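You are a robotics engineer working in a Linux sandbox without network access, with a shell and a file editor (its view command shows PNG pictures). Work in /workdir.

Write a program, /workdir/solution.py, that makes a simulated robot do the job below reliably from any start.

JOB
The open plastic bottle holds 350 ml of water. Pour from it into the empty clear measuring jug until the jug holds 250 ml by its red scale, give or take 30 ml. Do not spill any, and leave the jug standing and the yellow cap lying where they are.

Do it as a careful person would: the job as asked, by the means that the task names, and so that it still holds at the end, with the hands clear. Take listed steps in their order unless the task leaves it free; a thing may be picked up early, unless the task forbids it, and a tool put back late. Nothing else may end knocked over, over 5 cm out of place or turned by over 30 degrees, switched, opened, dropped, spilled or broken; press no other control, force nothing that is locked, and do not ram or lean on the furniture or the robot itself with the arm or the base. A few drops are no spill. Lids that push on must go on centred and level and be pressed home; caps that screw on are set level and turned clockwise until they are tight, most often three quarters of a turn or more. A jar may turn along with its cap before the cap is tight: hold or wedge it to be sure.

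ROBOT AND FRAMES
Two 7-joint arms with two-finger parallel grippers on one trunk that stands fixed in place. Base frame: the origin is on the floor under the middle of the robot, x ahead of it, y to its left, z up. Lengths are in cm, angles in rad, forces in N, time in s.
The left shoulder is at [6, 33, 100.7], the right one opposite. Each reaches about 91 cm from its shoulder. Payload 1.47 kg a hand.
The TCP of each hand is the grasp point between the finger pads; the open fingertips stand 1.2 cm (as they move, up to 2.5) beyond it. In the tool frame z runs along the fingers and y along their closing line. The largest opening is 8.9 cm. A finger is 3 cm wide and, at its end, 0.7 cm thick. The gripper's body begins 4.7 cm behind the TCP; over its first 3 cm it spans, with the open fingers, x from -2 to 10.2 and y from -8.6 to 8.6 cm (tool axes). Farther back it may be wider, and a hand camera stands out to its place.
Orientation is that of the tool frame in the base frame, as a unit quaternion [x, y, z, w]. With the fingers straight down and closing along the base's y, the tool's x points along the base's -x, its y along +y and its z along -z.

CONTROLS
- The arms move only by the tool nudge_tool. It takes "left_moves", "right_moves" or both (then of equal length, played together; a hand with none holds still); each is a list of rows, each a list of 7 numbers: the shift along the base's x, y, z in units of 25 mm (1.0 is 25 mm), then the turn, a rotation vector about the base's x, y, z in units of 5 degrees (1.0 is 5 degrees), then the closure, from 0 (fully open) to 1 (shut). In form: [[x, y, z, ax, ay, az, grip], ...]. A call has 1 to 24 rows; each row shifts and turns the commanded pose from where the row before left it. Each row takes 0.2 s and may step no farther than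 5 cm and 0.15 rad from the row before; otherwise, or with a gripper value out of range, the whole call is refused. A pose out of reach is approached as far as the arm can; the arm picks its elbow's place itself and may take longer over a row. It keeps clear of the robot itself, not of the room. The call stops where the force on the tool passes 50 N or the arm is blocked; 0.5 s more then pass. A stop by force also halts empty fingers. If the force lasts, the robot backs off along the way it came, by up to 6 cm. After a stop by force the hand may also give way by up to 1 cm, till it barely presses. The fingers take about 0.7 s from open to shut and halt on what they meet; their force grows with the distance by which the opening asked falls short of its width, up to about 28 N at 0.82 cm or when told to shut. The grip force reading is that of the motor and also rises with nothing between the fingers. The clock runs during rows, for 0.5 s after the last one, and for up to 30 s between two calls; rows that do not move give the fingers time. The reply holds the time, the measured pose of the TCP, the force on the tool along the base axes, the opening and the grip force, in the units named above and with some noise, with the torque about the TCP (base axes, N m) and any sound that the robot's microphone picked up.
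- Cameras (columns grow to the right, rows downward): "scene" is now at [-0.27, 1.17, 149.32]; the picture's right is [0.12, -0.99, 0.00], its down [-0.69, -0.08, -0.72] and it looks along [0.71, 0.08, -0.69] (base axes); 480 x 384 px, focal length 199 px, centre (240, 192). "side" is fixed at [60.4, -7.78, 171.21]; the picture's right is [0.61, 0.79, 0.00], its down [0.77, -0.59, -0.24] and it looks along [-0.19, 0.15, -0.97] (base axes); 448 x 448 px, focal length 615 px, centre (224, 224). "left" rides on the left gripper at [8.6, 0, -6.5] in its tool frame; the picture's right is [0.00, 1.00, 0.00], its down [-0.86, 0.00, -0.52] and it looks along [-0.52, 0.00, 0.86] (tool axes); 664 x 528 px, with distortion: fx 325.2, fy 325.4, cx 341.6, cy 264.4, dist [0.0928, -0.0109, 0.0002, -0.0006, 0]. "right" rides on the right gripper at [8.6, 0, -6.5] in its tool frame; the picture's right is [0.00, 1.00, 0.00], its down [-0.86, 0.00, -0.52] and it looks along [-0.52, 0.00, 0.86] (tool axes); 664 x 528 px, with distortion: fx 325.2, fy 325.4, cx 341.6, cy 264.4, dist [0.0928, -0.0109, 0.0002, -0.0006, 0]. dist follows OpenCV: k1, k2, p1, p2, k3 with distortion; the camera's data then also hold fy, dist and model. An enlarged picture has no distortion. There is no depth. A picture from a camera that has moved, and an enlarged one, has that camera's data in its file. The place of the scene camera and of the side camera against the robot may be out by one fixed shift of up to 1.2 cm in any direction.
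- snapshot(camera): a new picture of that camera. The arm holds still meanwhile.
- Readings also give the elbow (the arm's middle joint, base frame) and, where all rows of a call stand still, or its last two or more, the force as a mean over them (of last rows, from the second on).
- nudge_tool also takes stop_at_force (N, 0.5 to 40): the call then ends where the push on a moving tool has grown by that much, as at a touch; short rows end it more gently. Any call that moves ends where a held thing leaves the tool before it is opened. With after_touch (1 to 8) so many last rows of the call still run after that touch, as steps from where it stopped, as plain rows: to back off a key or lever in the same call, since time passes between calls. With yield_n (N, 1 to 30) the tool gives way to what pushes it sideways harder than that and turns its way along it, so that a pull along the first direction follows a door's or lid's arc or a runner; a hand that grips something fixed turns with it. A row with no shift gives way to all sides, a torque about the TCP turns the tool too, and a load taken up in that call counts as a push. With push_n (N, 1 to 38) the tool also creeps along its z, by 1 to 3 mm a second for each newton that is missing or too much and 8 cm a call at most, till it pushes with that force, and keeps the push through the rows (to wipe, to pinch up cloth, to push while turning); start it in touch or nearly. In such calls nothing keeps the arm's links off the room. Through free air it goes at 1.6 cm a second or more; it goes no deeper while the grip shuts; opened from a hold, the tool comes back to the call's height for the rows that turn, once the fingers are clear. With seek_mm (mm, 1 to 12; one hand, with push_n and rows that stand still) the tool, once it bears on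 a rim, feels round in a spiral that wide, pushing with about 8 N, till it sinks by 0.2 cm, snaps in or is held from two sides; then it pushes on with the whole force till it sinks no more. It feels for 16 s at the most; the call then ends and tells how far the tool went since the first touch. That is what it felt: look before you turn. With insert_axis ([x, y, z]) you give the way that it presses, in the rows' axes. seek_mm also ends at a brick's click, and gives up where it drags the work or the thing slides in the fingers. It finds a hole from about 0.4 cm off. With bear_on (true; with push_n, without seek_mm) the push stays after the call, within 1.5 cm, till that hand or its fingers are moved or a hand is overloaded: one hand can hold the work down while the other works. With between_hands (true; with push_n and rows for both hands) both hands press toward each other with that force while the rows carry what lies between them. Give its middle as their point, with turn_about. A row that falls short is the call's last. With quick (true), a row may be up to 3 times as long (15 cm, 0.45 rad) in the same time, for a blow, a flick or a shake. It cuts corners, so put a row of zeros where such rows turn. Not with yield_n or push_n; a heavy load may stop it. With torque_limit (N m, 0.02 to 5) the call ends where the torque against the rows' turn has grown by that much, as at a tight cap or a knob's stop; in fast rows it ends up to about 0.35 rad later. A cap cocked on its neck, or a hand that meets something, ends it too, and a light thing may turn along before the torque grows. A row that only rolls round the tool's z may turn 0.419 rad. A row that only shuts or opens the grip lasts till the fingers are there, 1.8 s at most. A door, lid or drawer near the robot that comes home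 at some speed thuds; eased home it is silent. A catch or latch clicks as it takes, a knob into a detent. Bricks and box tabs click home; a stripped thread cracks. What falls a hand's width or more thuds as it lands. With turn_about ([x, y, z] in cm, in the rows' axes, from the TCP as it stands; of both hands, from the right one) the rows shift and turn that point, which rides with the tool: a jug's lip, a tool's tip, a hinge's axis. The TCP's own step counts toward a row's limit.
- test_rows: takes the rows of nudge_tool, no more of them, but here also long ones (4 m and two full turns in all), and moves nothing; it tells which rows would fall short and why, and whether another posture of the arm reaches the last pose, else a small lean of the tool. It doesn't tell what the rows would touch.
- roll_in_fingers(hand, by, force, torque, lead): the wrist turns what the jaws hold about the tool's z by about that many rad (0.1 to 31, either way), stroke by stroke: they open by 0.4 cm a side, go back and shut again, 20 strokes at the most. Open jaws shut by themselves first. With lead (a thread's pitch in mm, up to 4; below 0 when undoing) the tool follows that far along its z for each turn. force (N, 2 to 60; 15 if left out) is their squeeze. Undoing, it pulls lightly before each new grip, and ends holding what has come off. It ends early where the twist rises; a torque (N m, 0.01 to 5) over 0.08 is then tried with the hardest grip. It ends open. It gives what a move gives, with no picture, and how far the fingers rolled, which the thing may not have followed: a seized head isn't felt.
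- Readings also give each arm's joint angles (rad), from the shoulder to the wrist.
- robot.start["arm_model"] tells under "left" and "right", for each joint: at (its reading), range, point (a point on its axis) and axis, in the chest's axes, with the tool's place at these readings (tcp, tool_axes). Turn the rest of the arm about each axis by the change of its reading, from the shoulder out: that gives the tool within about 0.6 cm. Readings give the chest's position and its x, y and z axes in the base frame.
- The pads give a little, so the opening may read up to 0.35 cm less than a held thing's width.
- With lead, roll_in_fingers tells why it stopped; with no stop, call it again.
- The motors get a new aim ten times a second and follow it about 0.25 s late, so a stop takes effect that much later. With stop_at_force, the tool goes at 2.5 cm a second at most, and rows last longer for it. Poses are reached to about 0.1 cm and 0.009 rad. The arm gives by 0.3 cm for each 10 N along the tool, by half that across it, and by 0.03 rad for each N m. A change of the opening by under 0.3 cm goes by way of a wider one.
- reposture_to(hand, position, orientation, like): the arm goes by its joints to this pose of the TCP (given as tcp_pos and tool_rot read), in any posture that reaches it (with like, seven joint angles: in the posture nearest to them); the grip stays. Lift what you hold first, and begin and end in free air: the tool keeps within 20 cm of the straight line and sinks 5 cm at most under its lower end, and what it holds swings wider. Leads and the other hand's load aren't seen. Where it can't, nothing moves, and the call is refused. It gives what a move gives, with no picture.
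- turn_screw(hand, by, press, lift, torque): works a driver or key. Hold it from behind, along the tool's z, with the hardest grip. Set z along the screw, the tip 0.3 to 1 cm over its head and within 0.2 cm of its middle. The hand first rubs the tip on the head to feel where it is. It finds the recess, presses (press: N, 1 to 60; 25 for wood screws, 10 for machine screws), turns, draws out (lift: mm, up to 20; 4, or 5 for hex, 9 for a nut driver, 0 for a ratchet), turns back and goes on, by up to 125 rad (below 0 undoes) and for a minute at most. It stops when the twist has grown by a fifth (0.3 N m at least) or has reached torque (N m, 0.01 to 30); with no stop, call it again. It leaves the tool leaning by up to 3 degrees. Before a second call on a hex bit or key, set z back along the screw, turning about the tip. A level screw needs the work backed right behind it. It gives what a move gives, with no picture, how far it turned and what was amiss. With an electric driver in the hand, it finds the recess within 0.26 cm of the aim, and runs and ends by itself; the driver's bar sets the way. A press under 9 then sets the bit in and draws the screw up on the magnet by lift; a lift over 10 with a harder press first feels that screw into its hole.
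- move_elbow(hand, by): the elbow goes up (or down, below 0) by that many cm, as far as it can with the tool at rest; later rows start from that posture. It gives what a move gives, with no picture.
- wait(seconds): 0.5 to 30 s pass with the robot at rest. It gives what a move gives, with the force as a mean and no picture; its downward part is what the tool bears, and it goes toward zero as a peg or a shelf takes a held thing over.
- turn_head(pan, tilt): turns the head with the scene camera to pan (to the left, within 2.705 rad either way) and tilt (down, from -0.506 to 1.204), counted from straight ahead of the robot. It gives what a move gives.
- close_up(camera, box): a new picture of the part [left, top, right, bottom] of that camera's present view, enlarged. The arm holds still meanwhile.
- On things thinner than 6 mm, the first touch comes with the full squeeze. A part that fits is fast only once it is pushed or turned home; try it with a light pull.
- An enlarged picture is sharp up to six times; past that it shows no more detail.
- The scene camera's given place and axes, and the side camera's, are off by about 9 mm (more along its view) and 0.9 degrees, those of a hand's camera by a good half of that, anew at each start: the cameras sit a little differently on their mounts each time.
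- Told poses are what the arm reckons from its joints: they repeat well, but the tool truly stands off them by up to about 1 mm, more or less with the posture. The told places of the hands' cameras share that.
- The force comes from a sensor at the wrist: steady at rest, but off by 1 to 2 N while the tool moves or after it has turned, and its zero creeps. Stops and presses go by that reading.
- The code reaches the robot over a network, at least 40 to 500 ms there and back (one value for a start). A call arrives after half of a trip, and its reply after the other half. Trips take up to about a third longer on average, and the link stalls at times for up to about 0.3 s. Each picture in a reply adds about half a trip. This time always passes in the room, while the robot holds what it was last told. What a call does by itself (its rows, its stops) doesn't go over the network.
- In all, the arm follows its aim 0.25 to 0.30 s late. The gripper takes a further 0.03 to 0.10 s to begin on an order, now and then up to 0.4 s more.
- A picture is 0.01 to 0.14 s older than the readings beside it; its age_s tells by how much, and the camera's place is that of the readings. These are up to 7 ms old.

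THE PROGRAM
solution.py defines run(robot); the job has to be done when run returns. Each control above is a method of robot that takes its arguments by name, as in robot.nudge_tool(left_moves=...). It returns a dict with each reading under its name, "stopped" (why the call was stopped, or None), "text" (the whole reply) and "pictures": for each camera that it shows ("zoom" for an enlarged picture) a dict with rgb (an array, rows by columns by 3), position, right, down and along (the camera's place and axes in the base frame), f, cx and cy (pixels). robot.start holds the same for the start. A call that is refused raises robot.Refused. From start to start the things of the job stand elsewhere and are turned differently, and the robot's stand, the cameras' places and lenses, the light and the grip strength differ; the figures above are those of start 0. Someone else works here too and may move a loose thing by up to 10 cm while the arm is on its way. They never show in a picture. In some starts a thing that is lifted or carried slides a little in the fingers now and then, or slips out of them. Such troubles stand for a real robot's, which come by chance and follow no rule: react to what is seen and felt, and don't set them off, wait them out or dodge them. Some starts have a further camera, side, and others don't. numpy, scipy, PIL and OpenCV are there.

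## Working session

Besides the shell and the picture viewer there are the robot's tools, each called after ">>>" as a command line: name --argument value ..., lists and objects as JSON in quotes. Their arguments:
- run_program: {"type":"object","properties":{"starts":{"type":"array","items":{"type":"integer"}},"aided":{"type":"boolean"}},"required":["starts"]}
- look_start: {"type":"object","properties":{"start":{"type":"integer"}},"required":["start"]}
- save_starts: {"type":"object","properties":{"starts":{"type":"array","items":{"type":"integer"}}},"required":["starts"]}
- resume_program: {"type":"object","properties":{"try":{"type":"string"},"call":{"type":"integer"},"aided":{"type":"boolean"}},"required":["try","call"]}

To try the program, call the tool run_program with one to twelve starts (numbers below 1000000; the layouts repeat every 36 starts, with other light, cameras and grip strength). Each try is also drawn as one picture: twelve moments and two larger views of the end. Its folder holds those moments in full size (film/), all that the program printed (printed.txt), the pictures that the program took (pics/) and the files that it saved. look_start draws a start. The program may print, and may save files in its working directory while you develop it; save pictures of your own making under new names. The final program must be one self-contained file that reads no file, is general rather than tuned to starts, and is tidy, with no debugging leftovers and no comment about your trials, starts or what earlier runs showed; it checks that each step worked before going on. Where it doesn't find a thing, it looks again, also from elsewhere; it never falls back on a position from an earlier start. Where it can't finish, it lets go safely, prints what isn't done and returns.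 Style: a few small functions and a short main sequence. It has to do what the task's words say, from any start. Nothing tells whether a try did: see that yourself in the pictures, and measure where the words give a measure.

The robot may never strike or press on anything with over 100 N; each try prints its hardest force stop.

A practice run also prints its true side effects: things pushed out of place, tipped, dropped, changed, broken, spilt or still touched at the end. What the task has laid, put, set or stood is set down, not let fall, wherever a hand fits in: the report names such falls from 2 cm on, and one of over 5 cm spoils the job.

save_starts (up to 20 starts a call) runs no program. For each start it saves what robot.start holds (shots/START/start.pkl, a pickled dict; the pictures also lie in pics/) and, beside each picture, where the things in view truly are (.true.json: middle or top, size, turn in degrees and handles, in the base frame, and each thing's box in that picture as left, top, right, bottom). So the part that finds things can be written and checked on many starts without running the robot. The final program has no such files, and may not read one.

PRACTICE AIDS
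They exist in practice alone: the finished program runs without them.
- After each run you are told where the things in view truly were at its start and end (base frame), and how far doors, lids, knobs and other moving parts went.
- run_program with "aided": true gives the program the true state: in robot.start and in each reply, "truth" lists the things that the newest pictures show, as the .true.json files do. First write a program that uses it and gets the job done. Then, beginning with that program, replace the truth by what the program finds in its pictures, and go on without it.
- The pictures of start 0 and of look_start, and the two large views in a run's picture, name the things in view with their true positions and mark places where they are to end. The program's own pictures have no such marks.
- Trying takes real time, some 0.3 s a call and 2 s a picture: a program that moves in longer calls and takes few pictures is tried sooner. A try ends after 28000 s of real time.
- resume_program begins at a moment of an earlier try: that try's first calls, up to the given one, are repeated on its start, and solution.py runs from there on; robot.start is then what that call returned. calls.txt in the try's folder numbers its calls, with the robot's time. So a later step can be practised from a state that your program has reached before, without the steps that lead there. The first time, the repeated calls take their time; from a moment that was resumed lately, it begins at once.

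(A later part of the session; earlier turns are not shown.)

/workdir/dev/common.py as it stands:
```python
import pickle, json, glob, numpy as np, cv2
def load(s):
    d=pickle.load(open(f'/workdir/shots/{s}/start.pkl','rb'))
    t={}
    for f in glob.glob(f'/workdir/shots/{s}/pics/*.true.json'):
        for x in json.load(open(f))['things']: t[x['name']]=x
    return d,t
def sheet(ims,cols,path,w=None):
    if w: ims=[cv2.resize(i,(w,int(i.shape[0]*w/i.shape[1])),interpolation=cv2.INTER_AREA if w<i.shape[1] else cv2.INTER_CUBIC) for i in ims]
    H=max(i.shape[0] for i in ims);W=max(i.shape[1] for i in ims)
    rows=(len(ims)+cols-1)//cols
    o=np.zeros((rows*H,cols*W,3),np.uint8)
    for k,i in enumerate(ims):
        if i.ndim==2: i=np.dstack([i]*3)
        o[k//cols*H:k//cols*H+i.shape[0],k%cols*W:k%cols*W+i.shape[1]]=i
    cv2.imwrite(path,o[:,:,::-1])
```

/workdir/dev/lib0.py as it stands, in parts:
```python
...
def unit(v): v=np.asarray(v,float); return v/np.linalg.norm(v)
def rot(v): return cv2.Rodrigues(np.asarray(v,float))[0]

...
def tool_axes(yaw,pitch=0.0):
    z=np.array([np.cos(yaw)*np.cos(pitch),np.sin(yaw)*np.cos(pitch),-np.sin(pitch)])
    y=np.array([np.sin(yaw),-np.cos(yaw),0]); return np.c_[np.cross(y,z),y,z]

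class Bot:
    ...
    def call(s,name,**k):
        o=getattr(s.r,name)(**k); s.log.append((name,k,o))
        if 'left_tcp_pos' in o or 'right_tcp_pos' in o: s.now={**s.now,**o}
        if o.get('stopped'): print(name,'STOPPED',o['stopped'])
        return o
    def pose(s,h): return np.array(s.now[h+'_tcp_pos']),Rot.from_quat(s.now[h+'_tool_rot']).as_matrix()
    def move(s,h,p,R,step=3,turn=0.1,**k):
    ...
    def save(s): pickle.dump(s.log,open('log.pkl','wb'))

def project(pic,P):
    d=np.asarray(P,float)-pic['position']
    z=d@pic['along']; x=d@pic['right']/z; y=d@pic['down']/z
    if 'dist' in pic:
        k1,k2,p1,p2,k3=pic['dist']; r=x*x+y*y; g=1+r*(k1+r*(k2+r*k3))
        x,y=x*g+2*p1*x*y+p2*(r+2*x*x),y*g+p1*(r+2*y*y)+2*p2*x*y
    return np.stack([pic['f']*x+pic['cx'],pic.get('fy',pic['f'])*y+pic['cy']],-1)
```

```bash
cd /workdir/runs/003_start0; ls . pics film; grep -v -E '^(left_|right_|chest|head)' printed.txt | cut -c1-900 | head -40; cut -c1-150 calls.txt; cd /workdir/dev; python3 -c "
from common import *
ims=[cv2.imread(f)[:,:,::-1] for f in sorted(glob.glob('/workdir/runs/003_start0/pics/*zoom*.png'))]
print(len(ims));sheet(ims[:2]+ims[3:],3,'/tmp/a.png')"
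```

```text
.:
calls.txt
film
film.png
log.pkl
pics
printed.txt
solution.py

film:
00_0s.png
01_0s.png
02_0s.png
03_0s.png
04_7s.png
05_7s.png
06_14s.png
07_14s.png
08_19s.png
09_19s.png
10_22s.png
11_22s.png

pics:
000_left.json
000_left.png
000_right.json
000_right.png
000_scene.json
000_scene.png
000_side.json
000_side.png
001_scene.json
001_scene.png
002_zoom.json
002_zoom.png
003_left.json
003_left.png
004_zoom.json
004_zoom.png
005_right.json
005_right.png
006_zoom.json
006_zoom.png
012_right.json
012_right.png
013_zoom.json
013_zoom.png
017_left.json
017_left.png
018_zoom.json
018_zoom.png
020_left.json
020_left.png
021_zoom.json
021_zoom.png
024_left.json
024_left.png
025_zoom.json
025_zoom.png
[{'name': 'water bottle', 'centre': [55.4, -10.0, 85.6], 'size': [6.4, 6.4, 21.3], 'yaw': -2.0, 'tilt': 0, 'foot_top_z': [75.0, 96.3]}, {'name': 'measuring jug', 'centre': [62.2, 7.6, 82.2], 'size': [17.3, 12.0, 14.5], 'yaw': 38.0, 'tilt': 0, 'foot_top_z': [75.0, 89.5], 'handles': [[68.5, 12.5, 83.0]]}]
['Refused', 'start']
7.25 times; it has an f, cx and cy of its own
{'position': array([ -0.27,   1.17, 149.32]), 'right': array([ 0.1178, -0.993 ,  0.    ]), 'down': array([-0.6901, -0.0819, -0.719 ]), 'along': array([ 0.714 ,  0.0847, -0.695 ]), 'f': 1439.9, 'cx': 211.0, 'cy': 101.4, 'age_s': 0.022, 'rgb': (384, 480, 3)}
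3.55 times; it has an f, cx and cy of its own
{'position': array([ 28.39,  12.62, 122.7 ]), 'right': array([4.e-04, 1.e+00, 2.e-04]), 'down': array([ 8.567e-01, -5.000e-04,  5.159e-01]), 'along': array([ 5.159e-01,  1.000e-04, -8.567e-01]), 'f': 1155.1, 'cx': 472.0, 'cy': 114.7, 'age_s': 0.039, 'rgb': (524, 664, 3)}
3.28 times; it has an f, cx and cy of its own
{'position': array([ 27.25, -15.52, 124.7 ]), 'right': array([0.0012, 1.    , 0.0015]), 'down': array([ 0.8565, -0.0018,  0.516 ]), 'along': array([ 5.160e-01,  6.000e-04, -8.565e-01]), 'f': 1067.3, 'cx': 212.8, 'cy': 177.6, 'age_s': 0.025, 'rgb': (524, 664, 3)}
move left [ 25  38 118] err [-0.05  0.04  0.03] 0.11 [0.757, -0.983, -0.365, 2.042, -0.335, 2.026, -2.745]
time: 4.1
left joints allow a turn about the tool's z of: [1.745, -6.283]
[ 40.3691291  -18.2114022   92.45236557] None
time: 7.2
{'stopped': None, 'text': 'right hand would fall short: row 1, 2 (row 1: the arm is stretched; short by 4.4 cm and 0.0 rad; no clear posture reaches the last pose from here)', 'right hand would fall short': 'row 1, 2 (row 1: the arm is stretched; short by 4.4 cm and 0.0 rad; no clear posture reaches the last pose from here)', 'truth': [{'name': 'water bottle', 'centre': [55.4, -10.0, 85.6], 'size': [6.4, 6.4, 21.3], 'yaw': -2.0, 'tilt': 0, 'foot_top_z': [75.0, 96.3]}, {'name': 'measuring jug', 'centre': [62.2, 7.6, 82.2], 'size': [17.3, 12.0, 14.5], 'yaw': 38.0, 'tilt': 0, 'foot_top_z': [75.0, 89.5], 'handles': [[68.5, 12.5, 83.0]]}], 'pictures': {}}
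move right [ 42.8 -16.9  97.2] err [ 0.   -0.01  0.03] 0.09 [-0.232, -0.815, 0.784, 2.915, 2.539, 0.529, -2.129]
1.91 times; it has an f, cx and cy of its own
{'position': array([ 40.22, -18.22, 107.73]), 'right': array([ 4.790e-01, -8.778e-01, -5.000e-04]), 'down': array([-0.69  , -0.3762, -0.6184]), 'along': array([ 0.5426,  0.2965, -0.7859]), 'f': 622.7, 'cx': 331.0, 'cy': 260.6, 'age_s': 0.033, 'rgb': (524, 664, 3)}
time: 13.6
move left [ 54.4   9.4 106.3] err [ 0.02 -0.01  0.08] 0.33 [-0.702, -0.457, 1.056, 2.224, 0.771, 0.581, -0.543]
2.38 times; it has an f, cx and cy of its own
{'position': array([ 56.97,   7.98, 116.85]), 'right': array([-0.437 , -0.8995, -0.0036]), 'down': array([-0.8932,  0.4343, -0.117 ]), 'along': array([ 0.1067, -0.0479, -0.9931]), 'f': 775.3, 'cx': 335.5, 'cy': 262.7, 'age_s': 0.023, 'rgb': (524, 664, 3)}
move left [47.9 12.6 96.7] err [0.04 0.03 0.03] 0.31 [-0.524, -0.606, 1.082, 2.628, 2.58, 0.387, -2.122]
2.04 times; it has an f, cx and cy of its own
{'position': array([ 46.15,  13.29, 107.3 ]), 'right': array([-0.4351, -0.9004,  0.002 ]), 'down': array([-0.7587,  0.3654, -0.5394]), 'along': array([ 0.4848, -0.2362, -0.842 ]), 'f': 664.5, 'cx': 336.8, 'cy': 260.6, 'age_s': 0.02, 'rgb': (524, 664, 3)}
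move left [48.  12.5 88.6] err [-0.03  0.02  2.47] 5.24 [-0.845, -0.997, 1.574, 2.779, 3.06, 0.846, -2.063]
1.80 times; it has an f, cx and cy of its own
{'position': array([ 44.32,  14.16, 101.06]), 'right': array([-0.4371, -0.8994,  0.003 ]), 'down': array([-0.642 ,  0.3097, -0.7013]), 'along': array([ 0.6299, -0.3084, -0.7128]), 'f': 584.1, 'cx': 337.0, 'cy': 253.0, 'age_s': 0.044, 'rgb': (524, 664, 3)}
time: 22.4
1 0.1 s snapshot
2 0.4 s close_up
3 0.6 s snapshot
4 0.8 s close_up
5 1.0 s snapshot
6 1.3 s close_up
7 4.1 s nudge_tool
8 7.2 s reposture_to
9 7.5 s test_rows
10 9.9 s nudge_tool
11 10.0 s snapshot
12 10.3 s close_up
13 13.6 s reposture_to
14 16.0 s nudge_tool
15 16.1 s snapshot
16 16.4 s close_up
17 18.4 s nudge_tool
18 18.5 s snapshot
19 18.7 s close_up
20 20.2 s nudge_tool
21 20.4 s snapshot
22 20.7 s close_up
23 22.4 s wait
7
```

View /tmp/a.png

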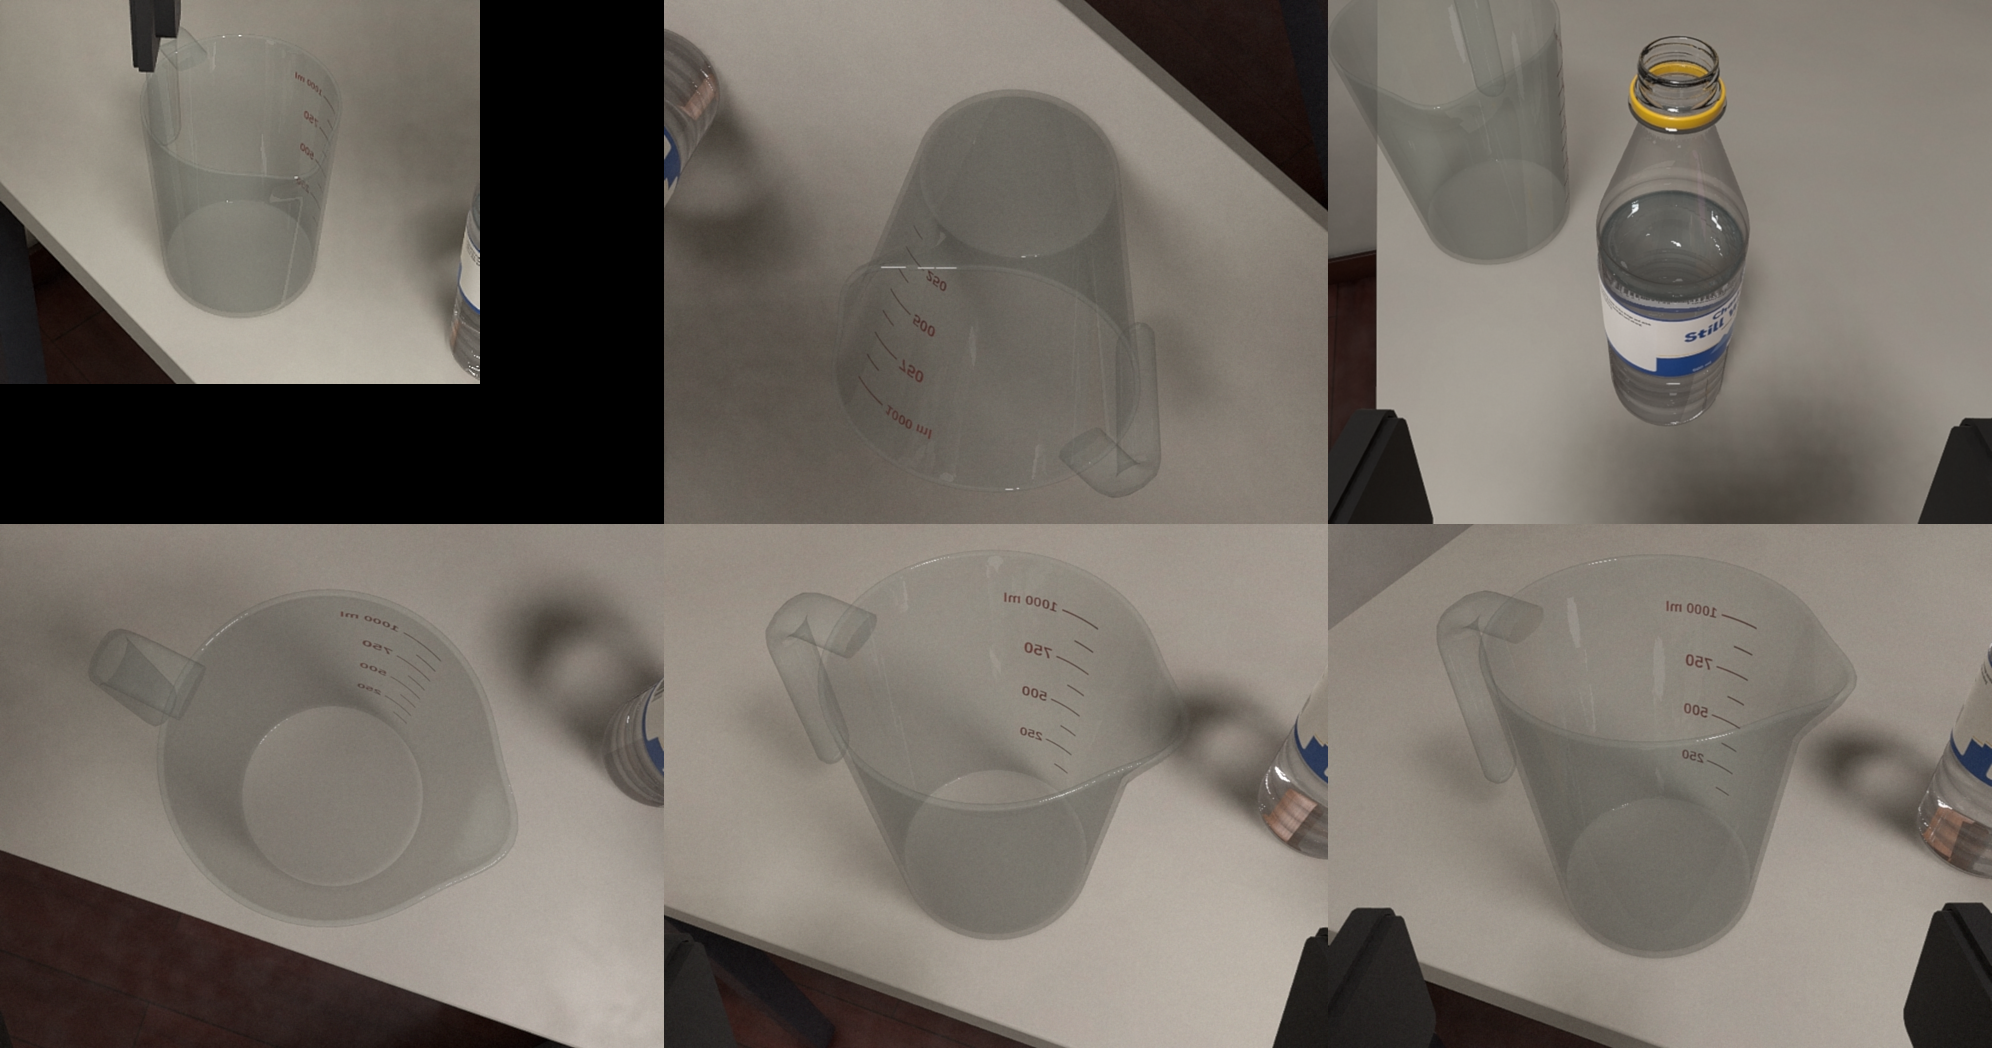

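View /workdir/runs/003_start0/film.png

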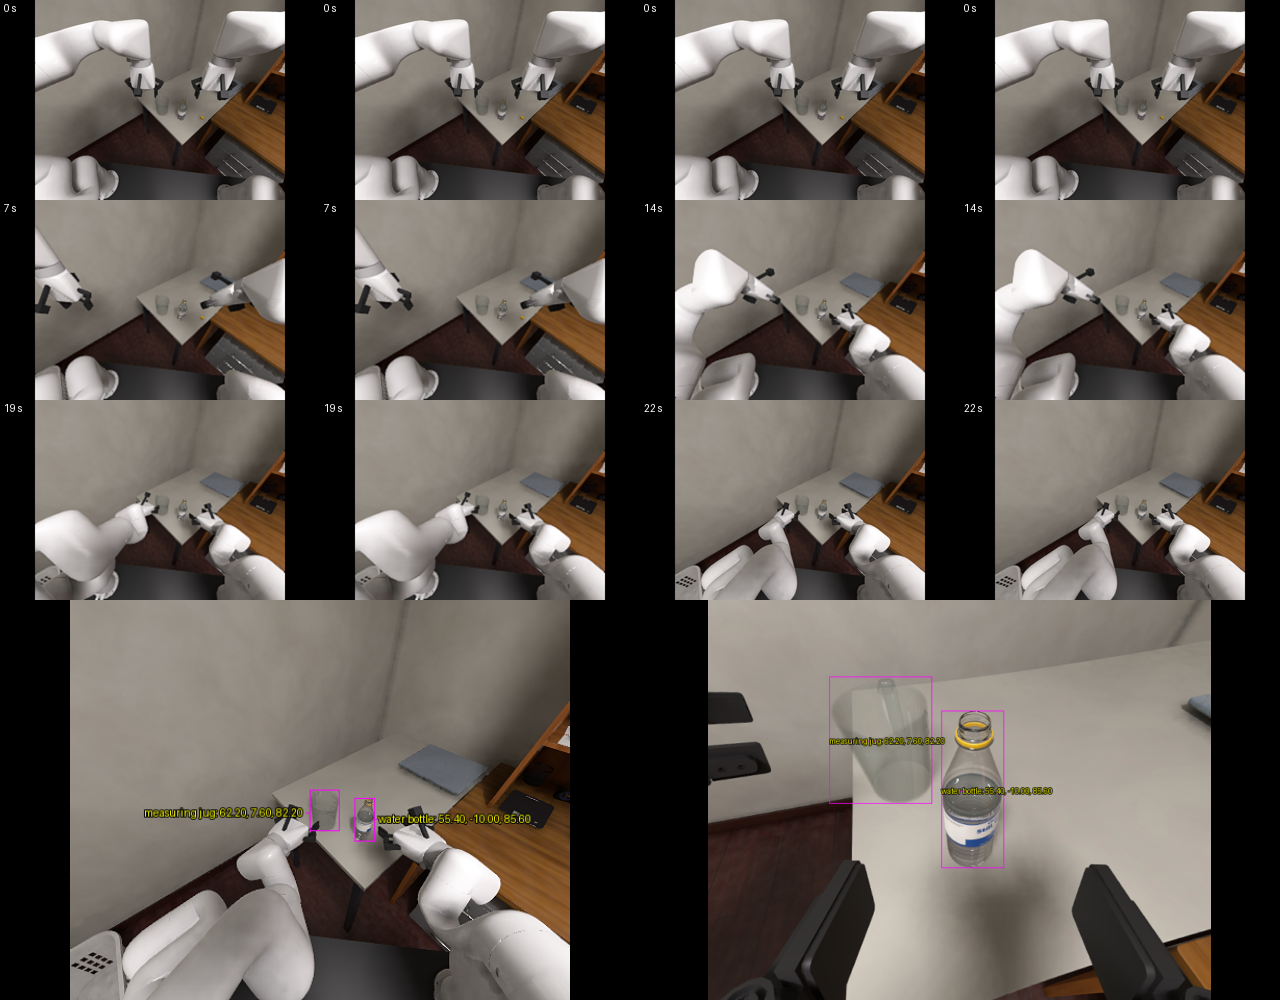

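```bash
cd /workdir/dev; cat > fit0.py <<'E'
from common import *; from lib0 import *
from scipy.ndimage import map_coordinates
log=pickle.load(open('../runs/003_start0/log.pkl','rb'))
print([(n,list(o['pictures'])) for n,k,o in log if n=='nudge_tool'])
Z=[o['pictures']['zoom'] for n,k,o in log if n=='close_up']
def ray(p,uv): return unit(p['along']+p['right']*(uv[0]-p['cx'])/p['f']+p['down']*(uv[1]-p['cy'])/p['f'])
def onz(p,uv,z): d=ray(p,uv); return p['position']+d*(z-p['position'][2])/d[2]
def rect(p,c,z,half=12,n=600):
    g=np.linspace(-half,half,n); X,Y=np.meshgrid(g,-g); P=np.dstack([X+c[0],Y+c[1],0*X+z]); uv=project(p,P).astype('f4')
    im=cv2.remap(p['rgb'],uv[...,0],uv[...,1],cv2.INTER_LINEAR); im=np.clip((im.astype(float)-70)*2.2,0,255).astype('u1')
    for r in(4.5,6): cv2.circle(im,(n//2,n//2),int(r*n/2/half),(0,255,0),1)
    return im
c=np.array([62.2,7.6])-1.45*np.array([np.cos(.663),np.sin(.663)]); print(c)
sheet([rect(p,c,z) for z in(89.5,75.) for p in (Z[0],Z[4],Z[6])],3,'/tmp/a.png',500)
E
python3 fit0.py
```

```text
[('nudge_tool', []), ('nudge_tool', []), ('nudge_tool', []), ('nudge_tool', []), ('nudge_tool', [])]
[61.05718347  6.7075481 ]
```

View /tmp/a.png

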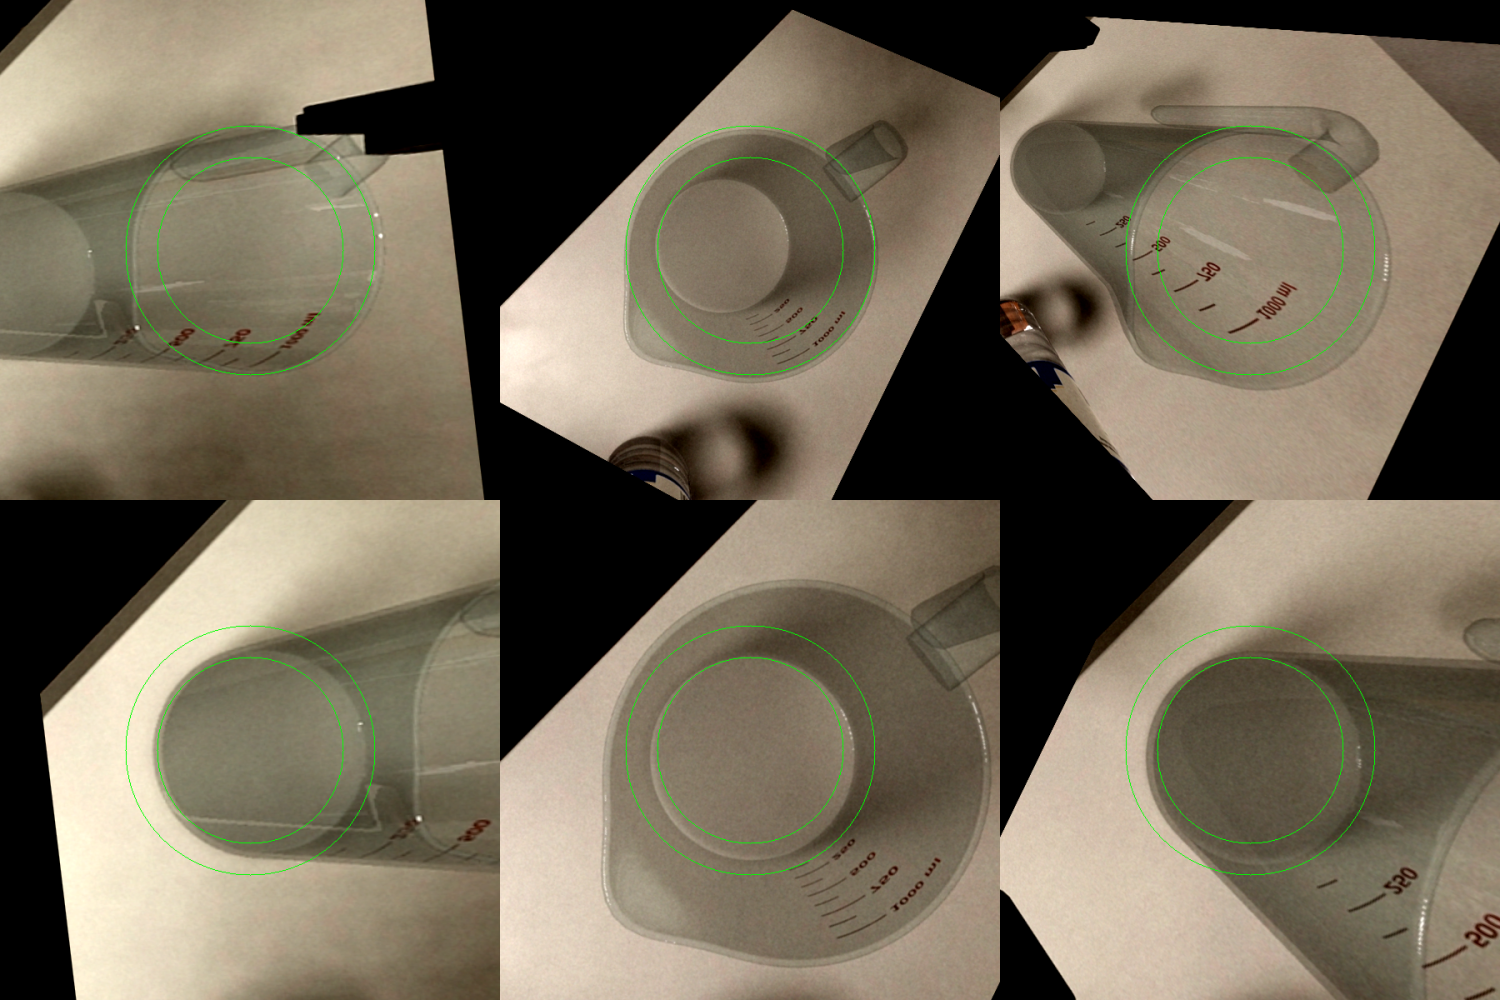

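```bash
cd /workdir; cat dev/lib0.py > solution.py; cat >> solution.py <<'E'

def zoom(b,h,target,half,pic=None):
    pic=pic or b.call('snapshot',camera=h)['pictures'][h]
    c=project(pic,target); r=half*pic['f']/((np.array(target)-pic['position'])@pic['along'])
    return b.call('close_up',camera=h,box=[int(c[0]-r),int(c[1]-r),int(c[0]+r),int(c[1]+r)])
def weigh(b,h,tag,s=1):
    o=b.call('wait',seconds=s); p,R=b.pose(h)
    print(tag,'t',o['time'],'tilt',round(np.degrees(np.arccos(R[2,0])),2),o[h+'_mean force'],o[h+'_wrist_torque'],o[h+'_grip_width'],o[h+'_grip_force'],o[h+'_joint angles'],{k:v for k,v in o.items() if not k.startswith(('left','right','chest','head','time','text','pict','truth','stopped'))})
def run(robot):
    b=Bot(robot); h='right'
    try:
        T={t['name']:t for t in robot.start['truth']}
        B=np.array(T['water bottle']['centre']);j=T['measuring jug'];a=np.radians(j['yaw'])
        J=np.array(j['centre'])-1.45*np.array([np.cos(a),np.sin(a),0])
        b.move('left',[38,25,118],b.pose('left')[1])
        yaw=np.arctan2(B[1]+33,B[0]-6); R=tool_axes(yaw); G=np.r_[B[:2],85.]
        pre=G-10*R[:,2]
        b.call('reposture_to',hand=h,position=(pre+[0,0,22]).tolist(),orientation=Rot.from_matrix(R).as_quat().tolist(),like=[-0.2,-0.8,0.8,2.9,2.55,0.55,-2.1])
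        print(b.now[h+'_joint angles'])
        b.move(h,pre,R); b.call('snapshot',camera=h); weigh(b,h,'pre');weigh(b,h,'pre',5)
        b.move(h,G,R,step=1); b.call('snapshot',camera=h);weigh(b,h,'at')
        b.grip[h]=1; b.call('nudge_tool',right_moves=[[0]*6+[1]]);weigh(b,h,'shut');b.call('snapshot',camera=h)
        b.move(h,G+[0,0,5],R,step=1);weigh(b,h,'up');weigh(b,h,'up',5);b.call('snapshot',camera=h)
        yaw=np.arctan2(J[1]+33,J[0]-6); R=tool_axes(yaw); z=R[:,2]; d=-R[:,1]
        lip=np.array([11.3,-1.2,0])
        def pose(deg):
            Q=rot(-z*np.radians(deg))@R
            L=np.r_[J[:2],np.interp(deg,[0,50,70,90],[101,96,93,92.5])]-d*np.interp(deg,[0,50,70,90],[14,4,2.5,2.5])
            return L-Q@lip,Q
        for deg in(0,25,50,60): b.move(h,*pose(deg),step=1.5,turn=.06);weigh(b,h,deg)
        sc=b.call('snapshot',camera='scene')['pictures']['scene'];lf=b.call('snapshot',camera='left')['pictures']['left']
        for deg in(64,68,72,75,78,81,84,86,88,89,90,91,92):
            b.move(h,*pose(deg),step=1.5,turn=.015)
            for k in range(3):weigh(b,h,deg)
            zoom(b,'scene',J+[0,0,2],13,sc);weigh(b,h,deg,3)
        zoom(b,'left',J,12,lf);b.call('snapshot',camera=h)
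        for deg in(70,50,25,0): b.move(h,*pose(deg),step=1.5,turn=.06);weigh(b,h,deg)
        R=tool_axes(np.arctan2(B[1]+33,B[0]-6))
        b.move(h,G+[0,0,5],R,step=1.5);weigh(b,h,'up')
        b.move(h,G+[0,0,-.5],R,step=.5,stop_at_force=4);weigh(b,h,'down')
        b.grip[h]=0; b.call('nudge_tool',right_moves=[[0]*6+[0]]);weigh(b,h,'open')
        b.move(h,pre,R);weigh(b,h,'pre')
        zoom(b,'scene',J,11,sc);o=zoom(b,'left',J,12,lf);print(o['truth'])
    finally: b.save()
E
```

```text
(no output)
```

>>> run_program --starts '[4]' --aided true

```text
start 4: the program ran to its end; ended at 226 s after 125 calls; force stops 0; side effects: water bottle tipped; spilled 207 ml or g; something was spilt; picture: runs/004_start4/film.png
truly, at the start (base frame, cm): water bottle middle [54.6, -6.4, 85.6], turned 68.0 degrees; measuring jug middle [72.9, 9.8, 82.2], turned -18.0 degrees
truly, at the end (base frame, cm): water bottle middle [67.1, -2.7, 78.1], turned 105.0 degrees; measuring jug middle [65.6, 7.1, 82.2], turned -20.0 degrees; lid middle [60.6, -18.2, 75.6], turned -135.0 degrees
.3 [1.279, 1.627, -1.548, 1.545, 3.056, 0.845, -3.06] {}
92 t 192.3 tilt 89.7 [4.14, -2.83, -2.25] [0.24, -0.25, 0.72] 0.0 16.3 [1.279, 1.627, -1.548, 1.545, 3.056, 0.845, -3.06] {}
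92 t 196.1 tilt 89.7 [4.08, -2.78, -2.18] [0.23, -0.23, 0.65] 0.0 16.2 [1.279, 1.627, -1.548, 1.545, 3.056, 0.845, -3.06] {}
move right [79.  -1.  90.3] err [ 0.27 -0.08  5.01] 20.84 [1.279, 1.627, -1.548, 1.545, 3.056, 0.845, -3.06]
70 t 198.9 tilt 89.7 [4.11, -2.8, -2.2] [0.24, -0.24, 0.67] 0.0 16.4 [1.279, 1.627, -1.548, 1.545, 3.056, 0.845, -3.06] {}
move right [78.9 -1.  89.7] err [ 0.31 -0.15  3.98] 27.06 [1.251, 1.473, -1.384, 1.541, 3.065, 0.857, -3.061]
50 t 202.1 tilt 76.53 [3.95, -3.38, -2.32] [0.24, -0.25, 0.75] 0.0 16.2 [1.251, 1.473, -1.386, 1.541, 3.065, 0.857, -3.061] {}
move right [79.7 -2.2 88.8] err [-0.08 -0.04  0.13] 0.2 [0.951, 1.094, -0.81, 1.525, 3.065, 0.937, -2.827]
25 t 207.5 tilt 24.88 [2.01, -4.78, -2.59] [0.23, -0.38, 0.76] 0.0 15.9 [0.951, 1.094, -0.812, 1.525, 3.065, 0.937, -2.827] {}
move right [79.9 -2.4 89.7] err [-0.03  0.04 -0.06] 0.17 [0.853, 1.009, -0.679, 1.517, 2.991, 0.911, -2.485]
0 t 211.3 tilt 0.18 [0.76, -5.28, -2.73] [0.27, -0.41, 0.68] 0.0 16.8 [0.853, 1.009, -0.681, 1.517, 2.991, 0.911, -2.485] {}
move right [54.6 -6.4 90. ] err [ 3.63  0.32 -0.05] 1.49 [0.583, 0.337, -0.131, 2.44, 3.068, 1.211, -3.068]
up t 216.8 tilt 0.18 [0.95, -5.16, -2.86] [0.25, -0.43, 0.71] 0.0 15.8 [0.583, 0.339, -0.133, 2.44, 3.067, 1.211, -3.068] {}
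move right [54.6 -6.4 84.5] err [2.78 0.11 3.95] 2.07 [0.581, 0.365, -0.129, 2.464, 3.061, 1.258, -3.065]
down t 220.0 tilt 0.29 [-0.01, -0.01, 0.1] [-0.02, 0.02, 0.01] 0.0 16.5 [0.581, 0.365, -0.129, 2.466, 3.061, 1.258, -3.065] {}
open t 223.0 tilt 0.29 [0.01, 0.05, 0.11] [0.0, -0.02, 0.01] 8.87 0.1 [0.581, 0.365, -0.129, 2.466, 3.061, 1.258, -3.065] {}
move right [ 45.8 -11.2  85. ] err [7.81 3.02 2.35] 2.07 [0.581, 0.325, -0.131, 2.606, 3.061, 1.358, -3.077]
pre t 225.7 tilt 0.29 [0.05, 0.1, 0.21] [-0.04, 0.05, 0.01] 8.87 0.1 [0.581, 0.325, -0.129, 2.606, 3.061, 1.36, -3.077] {}
[{'name': 'water bottle', 'centre': [67.1, -2.7, 78.1], 'size': [6.4, 6.4, 21.3], 'yaw': 105.0, 'tilt': 90, 'foot_top_z': [73.5, 82.7]}, {'name': 'measuring jug', 'centre': [65.6, 7.1, 82.2], 'size': [17.3, 12.0, 14.5], 'yaw': -20.0, 'tilt': 0, 'foot_top_z': [75.0, 89.5], 'handles': [[73.1, 4.3, 83.0]]}, {'name': 'lid', 'centre': [60.6, -18.2, 75.6], 'size': [3.2, 3.2, 1.3], 'yaw': -135.0, 'tilt': 0, 'foot_top_z': [75.0, 76.3]}]
```

```bash
cd /workdir/runs/004_start4; cut -c1-170 printed.txt | head -34
```

```text
move left [ 38  25 118] err [ 0.06 -0.02  0.01] 0.11 [1.012, -0.51, -0.501, 1.82, -0.241, 1.773, -2.621]
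[-0.375, -0.922, 0.944, 2.794, 2.93, 0.695, -2.264]
move right [ 45.8 -11.2  85. ] err [ 0.06 -0.07 17.28] 0.3 [-0.635, -1.407, 1.429, 2.861, 3.058, 0.862, -1.721]
pre t 8.7 tilt 0.18 [0.81, -5.23, -2.63] [0.21, -0.39, 0.72] 8.87 0.0 [-0.634, -1.405, 1.428, 2.861, 3.058, 0.86, -1.724] {}
pre t 14.3 tilt 0.18 [0.77, -5.2, -2.6] [0.2, -0.37, 0.72] 8.87 0.1 [-0.634, -1.405, 1.428, 2.861, 3.058, 0.86, -1.724] {}
move right [54.6 -6.4 85. ] err [-8.57 -4.67 17.02] 0.19 [-0.658, -1.548, 1.506, 2.857, 3.07, 0.874, -1.569]
at t 16.9 tilt 0.18 [0.75, -5.21, -2.57] [0.22, -0.41, 0.76] 8.87 0.0 [-0.658, -1.546, 1.506, 2.857, 3.072, 0.874, -1.573] {}
shut t 19.9 tilt 0.54 [0.74, -5.15, -2.65] [0.26, -0.45, 0.75] 0.0 16.2 [-0.658, -1.546, 1.499, 2.857, 3.06, 0.873, -1.571] {}
move right [54.6 -6.4 90. ] err [-8.27 -4.54 11.75] 0.83 [-0.672, -1.539, 1.504, 2.847, 3.056, 0.876, -1.569]
up t 22.7 tilt 0.91 [0.73, -5.28, -2.72] [0.25, -0.43, 0.72] 0.0 16.6 [-0.67, -1.539, 1.504, 2.847, 3.056, 0.876, -1.569] {}
up t 28.3 tilt 0.91 [0.68, -5.19, -2.68] [0.24, -0.44, 0.69] 0.0 16.3 [-0.67, -1.539, 1.504, 2.847, 3.056, 0.876, -1.569] {}
move right [79.9 -2.4 89.7] err [-22.52  -5.85   8.15] 2.84 [0.052, 0.058, 0.351, 2.489, 2.981, 0.965, -3.07]
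0 t 33.2 tilt 0.57 [0.47, -5.05, -2.81] [0.25, -0.42, 0.67] 0.0 16.4 [0.052, 0.058, 0.351, 2.491, 2.981, 0.967, -3.07] {}
move right [79.7 -2.2 88.8] err [0.11 0.01 0.04] 0.25 [0.716, 0.951, -0.485, 1.503, 2.944, 0.895, -3.058]
25 t 39.0 tilt 24.82 [1.52, -4.67, -2.78] [0.25, -0.4, 0.67] 0.0 15.6 [0.716, 0.951, -0.483, 1.506, 2.946, 0.894, -3.058] {}
move right [78.9 -1.  89.7] err [ 0.42 -0.51 -0.24] 9.44 [0.99, 1.105, -0.852, 1.527, 3.063, 0.92, -3.063]
50 t 42.4 tilt 40.58 [2.29, -4.41, -2.6] [0.24, -0.36, 0.73] 0.0 16.7 [0.99, 1.105, -0.852, 1.527, 3.063, 0.92, -3.065] {}
move right [79.  -1.1 89.9] err [ 0.23 -0.38 -0.32] 16.47 [1.023, 1.134, -0.909, 1.532, 3.056, 0.929, -3.054]
60 t 45.0 tilt 43.6 [2.45, -4.29, -2.7] [0.27, -0.36, 0.74] 0.0 16.6 [1.021, 1.134, -0.908, 1.532, 3.056, 0.929, -3.054] {}
move right [79.  -1.1 90. ] err [ 0.35 -0.24  0.79] 5.82 [1.155, 1.306, -1.162, 1.531, 3.058, 0.899, -3.056]
64 t 52.5 tilt 60.34 [2.98, -3.88, -2.6] [0.28, -0.33, 0.68] 0.0 16.3 [1.155, 1.306, -1.161, 1.529, 3.058, 0.899, -3.056] {}
64 t 54.1 tilt 60.34 [2.97, -3.85, -2.63] [0.28, -0.33, 0.73] 0.0 16.5 [1.155, 1.306, -1.161, 1.529, 3.058, 0.899, -3.056] {}
64 t 55.8 tilt 60.34 [2.94, -3.84, -2.65] [0.29, -0.35, 0.72] 0.0 16.4 [1.155, 1.306, -1.161, 1.531, 3.058, 0.899, -3.056] {}
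64 t 59.5 tilt 60.34 [2.94, -3.88, -2.64] [0.28, -0.34, 0.69] 0.0 16.7 [1.155, 1.306, -1.161, 1.529, 3.058, 0.899, -3.056] {}
move right [79.  -1.1 90.2] err [ 0.29 -0.31  0.72] 6.04 [1.182, 1.353, -1.215, 1.538, 3.065, 0.904, -3.067]
68 t 64.7 tilt 64.66 [3.04, -3.69, -2.46] [0.28, -0.31, 0.73] 0.0 16.5 [1.182, 1.353, -1.215, 1.538, 3.065, 0.904, -3.067] {}
68 t 66.3 tilt 64.66 [3.05, -3.73, -2.44] [0.28, -0.31, 0.72] 0.0 16.5 [1.182, 1.353, -1.215, 1.538, 3.065, 0.904, -3.067] {}
68 t 67.9 tilt 64.66 [3.1, -3.77, -2.43] [0.28, -0.32, 0.71] 0.0 16.7 [1.182, 1.353, -1.215, 1.538, 3.065, 0.904, -3.067] {}
68 t 71.7 tilt 64.66 [3.03, -3.77, -2.37] [0.28, -0.31, 0.74] 0.0 16.6 [1.182, 1.353, -1.215, 1.538, 3.065, 0.904, -3.067] {}
move right [79.  -1.1 90.6] err [ 0.44 -0.32  0.88] 6.69 [1.199, 1.396, -1.272, 1.531, 3.056, 0.89, -3.056]
72 t 76.9 tilt 68.54 [3.03, -3.54, -2.31] [0.28, -0.3, 0.71] 0.0 15.7 [1.199, 1.396, -1.272, 1.531, 3.058, 0.89, -3.056] {}
72 t 78.5 tilt 68.54 [2.99, -3.55, -2.31] [0.26, -0.27, 0.71] 0.0 16.7 [1.199, 1.396, -1.272, 1.531, 3.058, 0.89, -3.056] {}
72 t 80.1 tilt 68.54 [2.95, -3.57, -2.32] [0.26, -0.28, 0.66] 0.0 16.7 [1.199, 1.396, -1.272, 1.531, 3.058, 0.89, -3.056] {}
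72 t 83.9 tilt 68.54 [2.98, -3.53, -2.39] [0.28, -0.3, 0.66] 0.0 16.6 [1.199, 1.396, -1.272, 1.531, 3.058, 0.89, -3.056] {}
```

View /workdir/runs/004_start4/film.png

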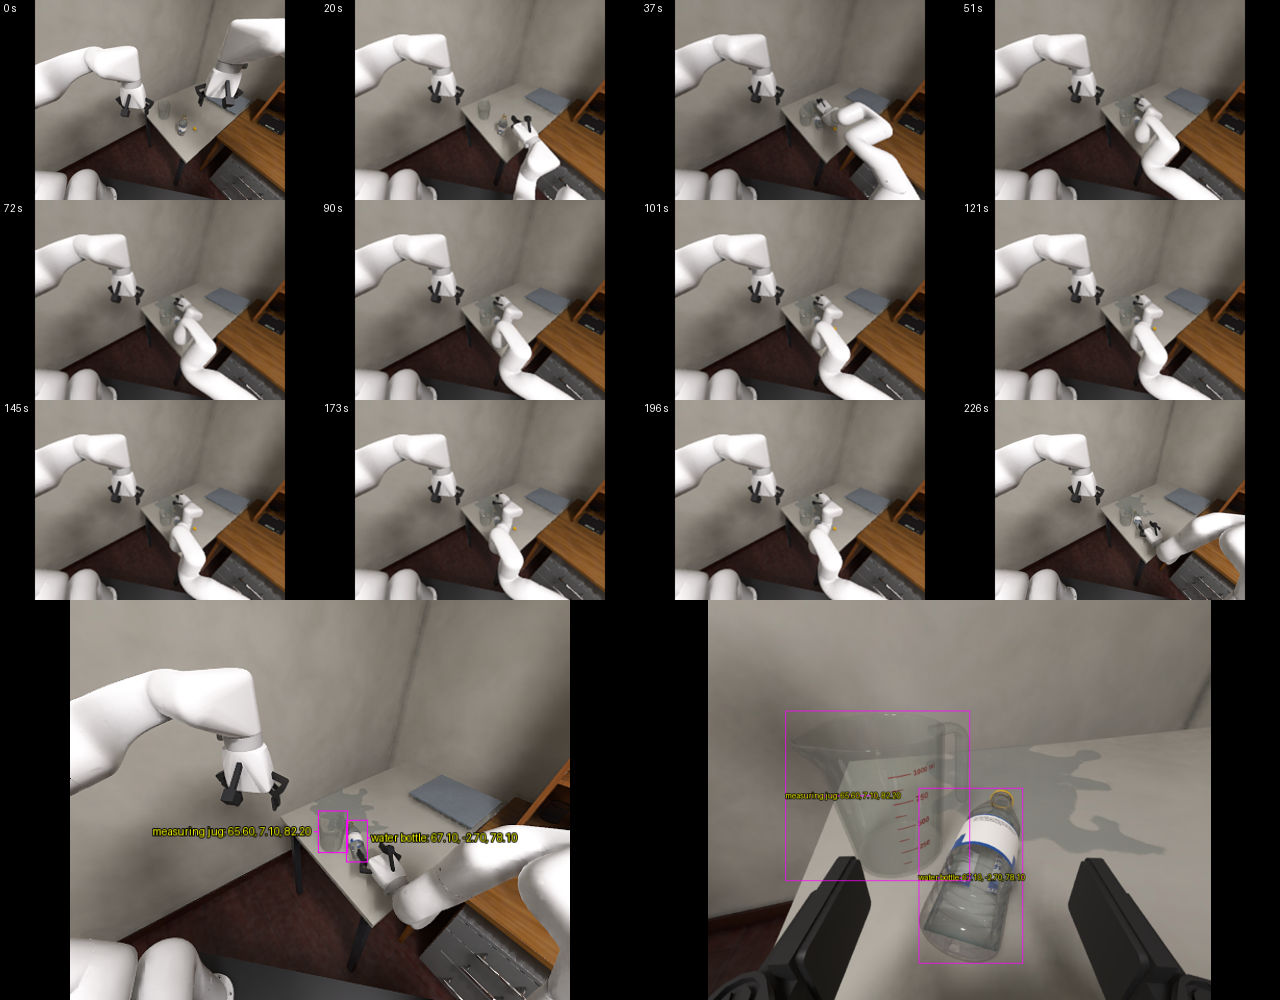

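```bash
cd /workdir; python3 - <<'E'
s=open('dev/lib0.py').read()
s=s.replace("        return o\n    def save","        assert k or np.linalg.norm(p1-p)<1\n        return o\n    def save")
open('dev/lib0.py','w').write(s)
E
cat dev/lib0.py > solution.py; cat > dev/exp2.py <<'E'

def zoom(b,h,target,half,pic=None):
    pic=pic or b.call('snapshot',camera=h)['pictures'][h]
    c=project(pic,target); r=half*pic['f']/((np.array(target)-pic['position'])@pic['along'])
    return b.call('close_up',camera=h,box=[int(c[0]-r),int(c[1]-r),int(c[0]+r),int(c[1]+r)])
PH=np.radians(12); UP=np.array([np.cos(PH),0,-np.sin(PH)])
def weigh(b,h,tag,s=1):
    o=b.call('wait',seconds=s); p,R=b.pose(h)
    print(tag,'t',o['time'],'tilt',round(np.degrees(np.arccos(min(1,R[2]@UP))),2),o[h+'_mean force'],o[h+'_wrist_torque'],o[h+'_grip_width'],o[h+'_grip_force'],{k:v for k,v in o.items() if not k.startswith(('left','right','chest','head','time','text','pict','truth','stopped'))} or '')
def truth(o):
    T={t['name']:t for t in o['truth']}
    B=np.array(T['water bottle']['centre']) if 'water bottle' in T else None;j=T['measuring jug'];a=np.radians(j['yaw'])
    print('truth',B,j['centre'])
    return B,np.array(j['centre'])-1.45*np.array([np.cos(a),np.sin(a),0])
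def run(robot):
    b=Bot(robot); h='right'
    try:
        B,J=truth(robot.start)
        b.call('reposture_to',hand='left',position=[42,22,103],orientation=Rot.from_matrix(tool_axes(np.arctan2(J[1]-22,J[0]-42),0.3)).as_quat().tolist(),like=[0.3,-0.3,0,2.4,0,-0.8,0]);print(b.now['left_joint angles'])
        yaw=np.arctan2(B[1]+33,B[0]-6)+.7; R0=R=tool_axes(yaw,PH); G=np.r_[B[:2],86.]
        f=np.array([np.cos(yaw),np.sin(yaw),0])
        pre=G-9*f
        b.call('reposture_to',hand=h,position=(pre+[0,0,20]).tolist(),orientation=Rot.from_matrix(R).as_quat().tolist(),like=[0,0,0,2.4,0,-0.8,0])
        print(b.now[h+'_joint angles']);B,J=truth(b.call('snapshot',camera='left'))
        b.move(h,pre,R); b.call('snapshot',camera=h); weigh(b,h,'pre');weigh(b,h,'pre',5);B,J=truth(b.call('snapshot',camera='left'))
        b.move(h,G,R,step=1); b.call('snapshot',camera=h);weigh(b,h,'at');truth(b.call('snapshot',camera='left'))
        b.grip[h]=1; b.call('nudge_tool',right_moves=[[0]*6+[1]]);weigh(b,h,'shut');b.call('snapshot',camera=h);zoom(b,'scene',G-10*f,25)
        b.move(h,G+[0,0,5],R,step=1);weigh(b,h,'up');weigh(b,h,'up',5);b.call('snapshot',camera=h)
        _,J=truth(b.call('snapshot',camera='left'))
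        yaw=np.arctan2(J[1]+33,J[0]-6); R=tool_axes(yaw,PH); z=np.array([np.cos(yaw),np.sin(yaw),0]); d=-R[:,1]
        lip=10.3*UP+[0,-1.2,0]
        def pose(deg):
            Q=rot(-z*np.radians(deg))@R
            L=np.r_[J[:2],np.interp(deg,[0,50,70,90],[101,97,93.5,92.5])]-d*np.interp(deg,[0,50,70,90],[16,4,2.5,2.5])
            return L-Q@lip,Q
        for deg in(0,25,50,60): b.move(h,*pose(deg),step=1.5,turn=.06);weigh(b,h,deg)
        sc=b.call('snapshot',camera='scene')['pictures']['scene'];o=b.call('snapshot',camera='left');lf=o['pictures']['left'];truth(o)
        for deg in(64,68,72,75,78,81,84,86,88,89,90,91,92):
            b.move(h,*pose(deg),step=1.5,turn=.015)
            for k in range(2):weigh(b,h,deg)
            zoom(b,'left',J+[0,0,2],13,lf);weigh(b,h,deg,3)
        zoom(b,'scene',J+[0,0,4],15,sc);b.call('snapshot',camera=h)
        for deg in(70,50,25,0): b.move(h,*pose(deg),step=1.5,turn=.06);weigh(b,h,deg)
        R=R0
        b.move(h,G+[0,0,5],R,step=1.5);weigh(b,h,'up');b.call('snapshot',camera=h)
        b.move(h,G+[0,0,-.5],R,step=.5,stop_at_force=4);weigh(b,h,'down')
        b.grip[h]=0; b.call('nudge_tool',right_moves=[[0]*6+[0]]);weigh(b,h,'open')
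        b.move(h,pre,R);weigh(b,h,'pre');b.call('snapshot',camera=h)
        zoom(b,'scene',J,11,sc);o=zoom(b,'left',J,12,lf);print(o['truth'])
    finally: b.save()
E
cat dev/exp2.py >> solution.py
```

```text
(no output)
```

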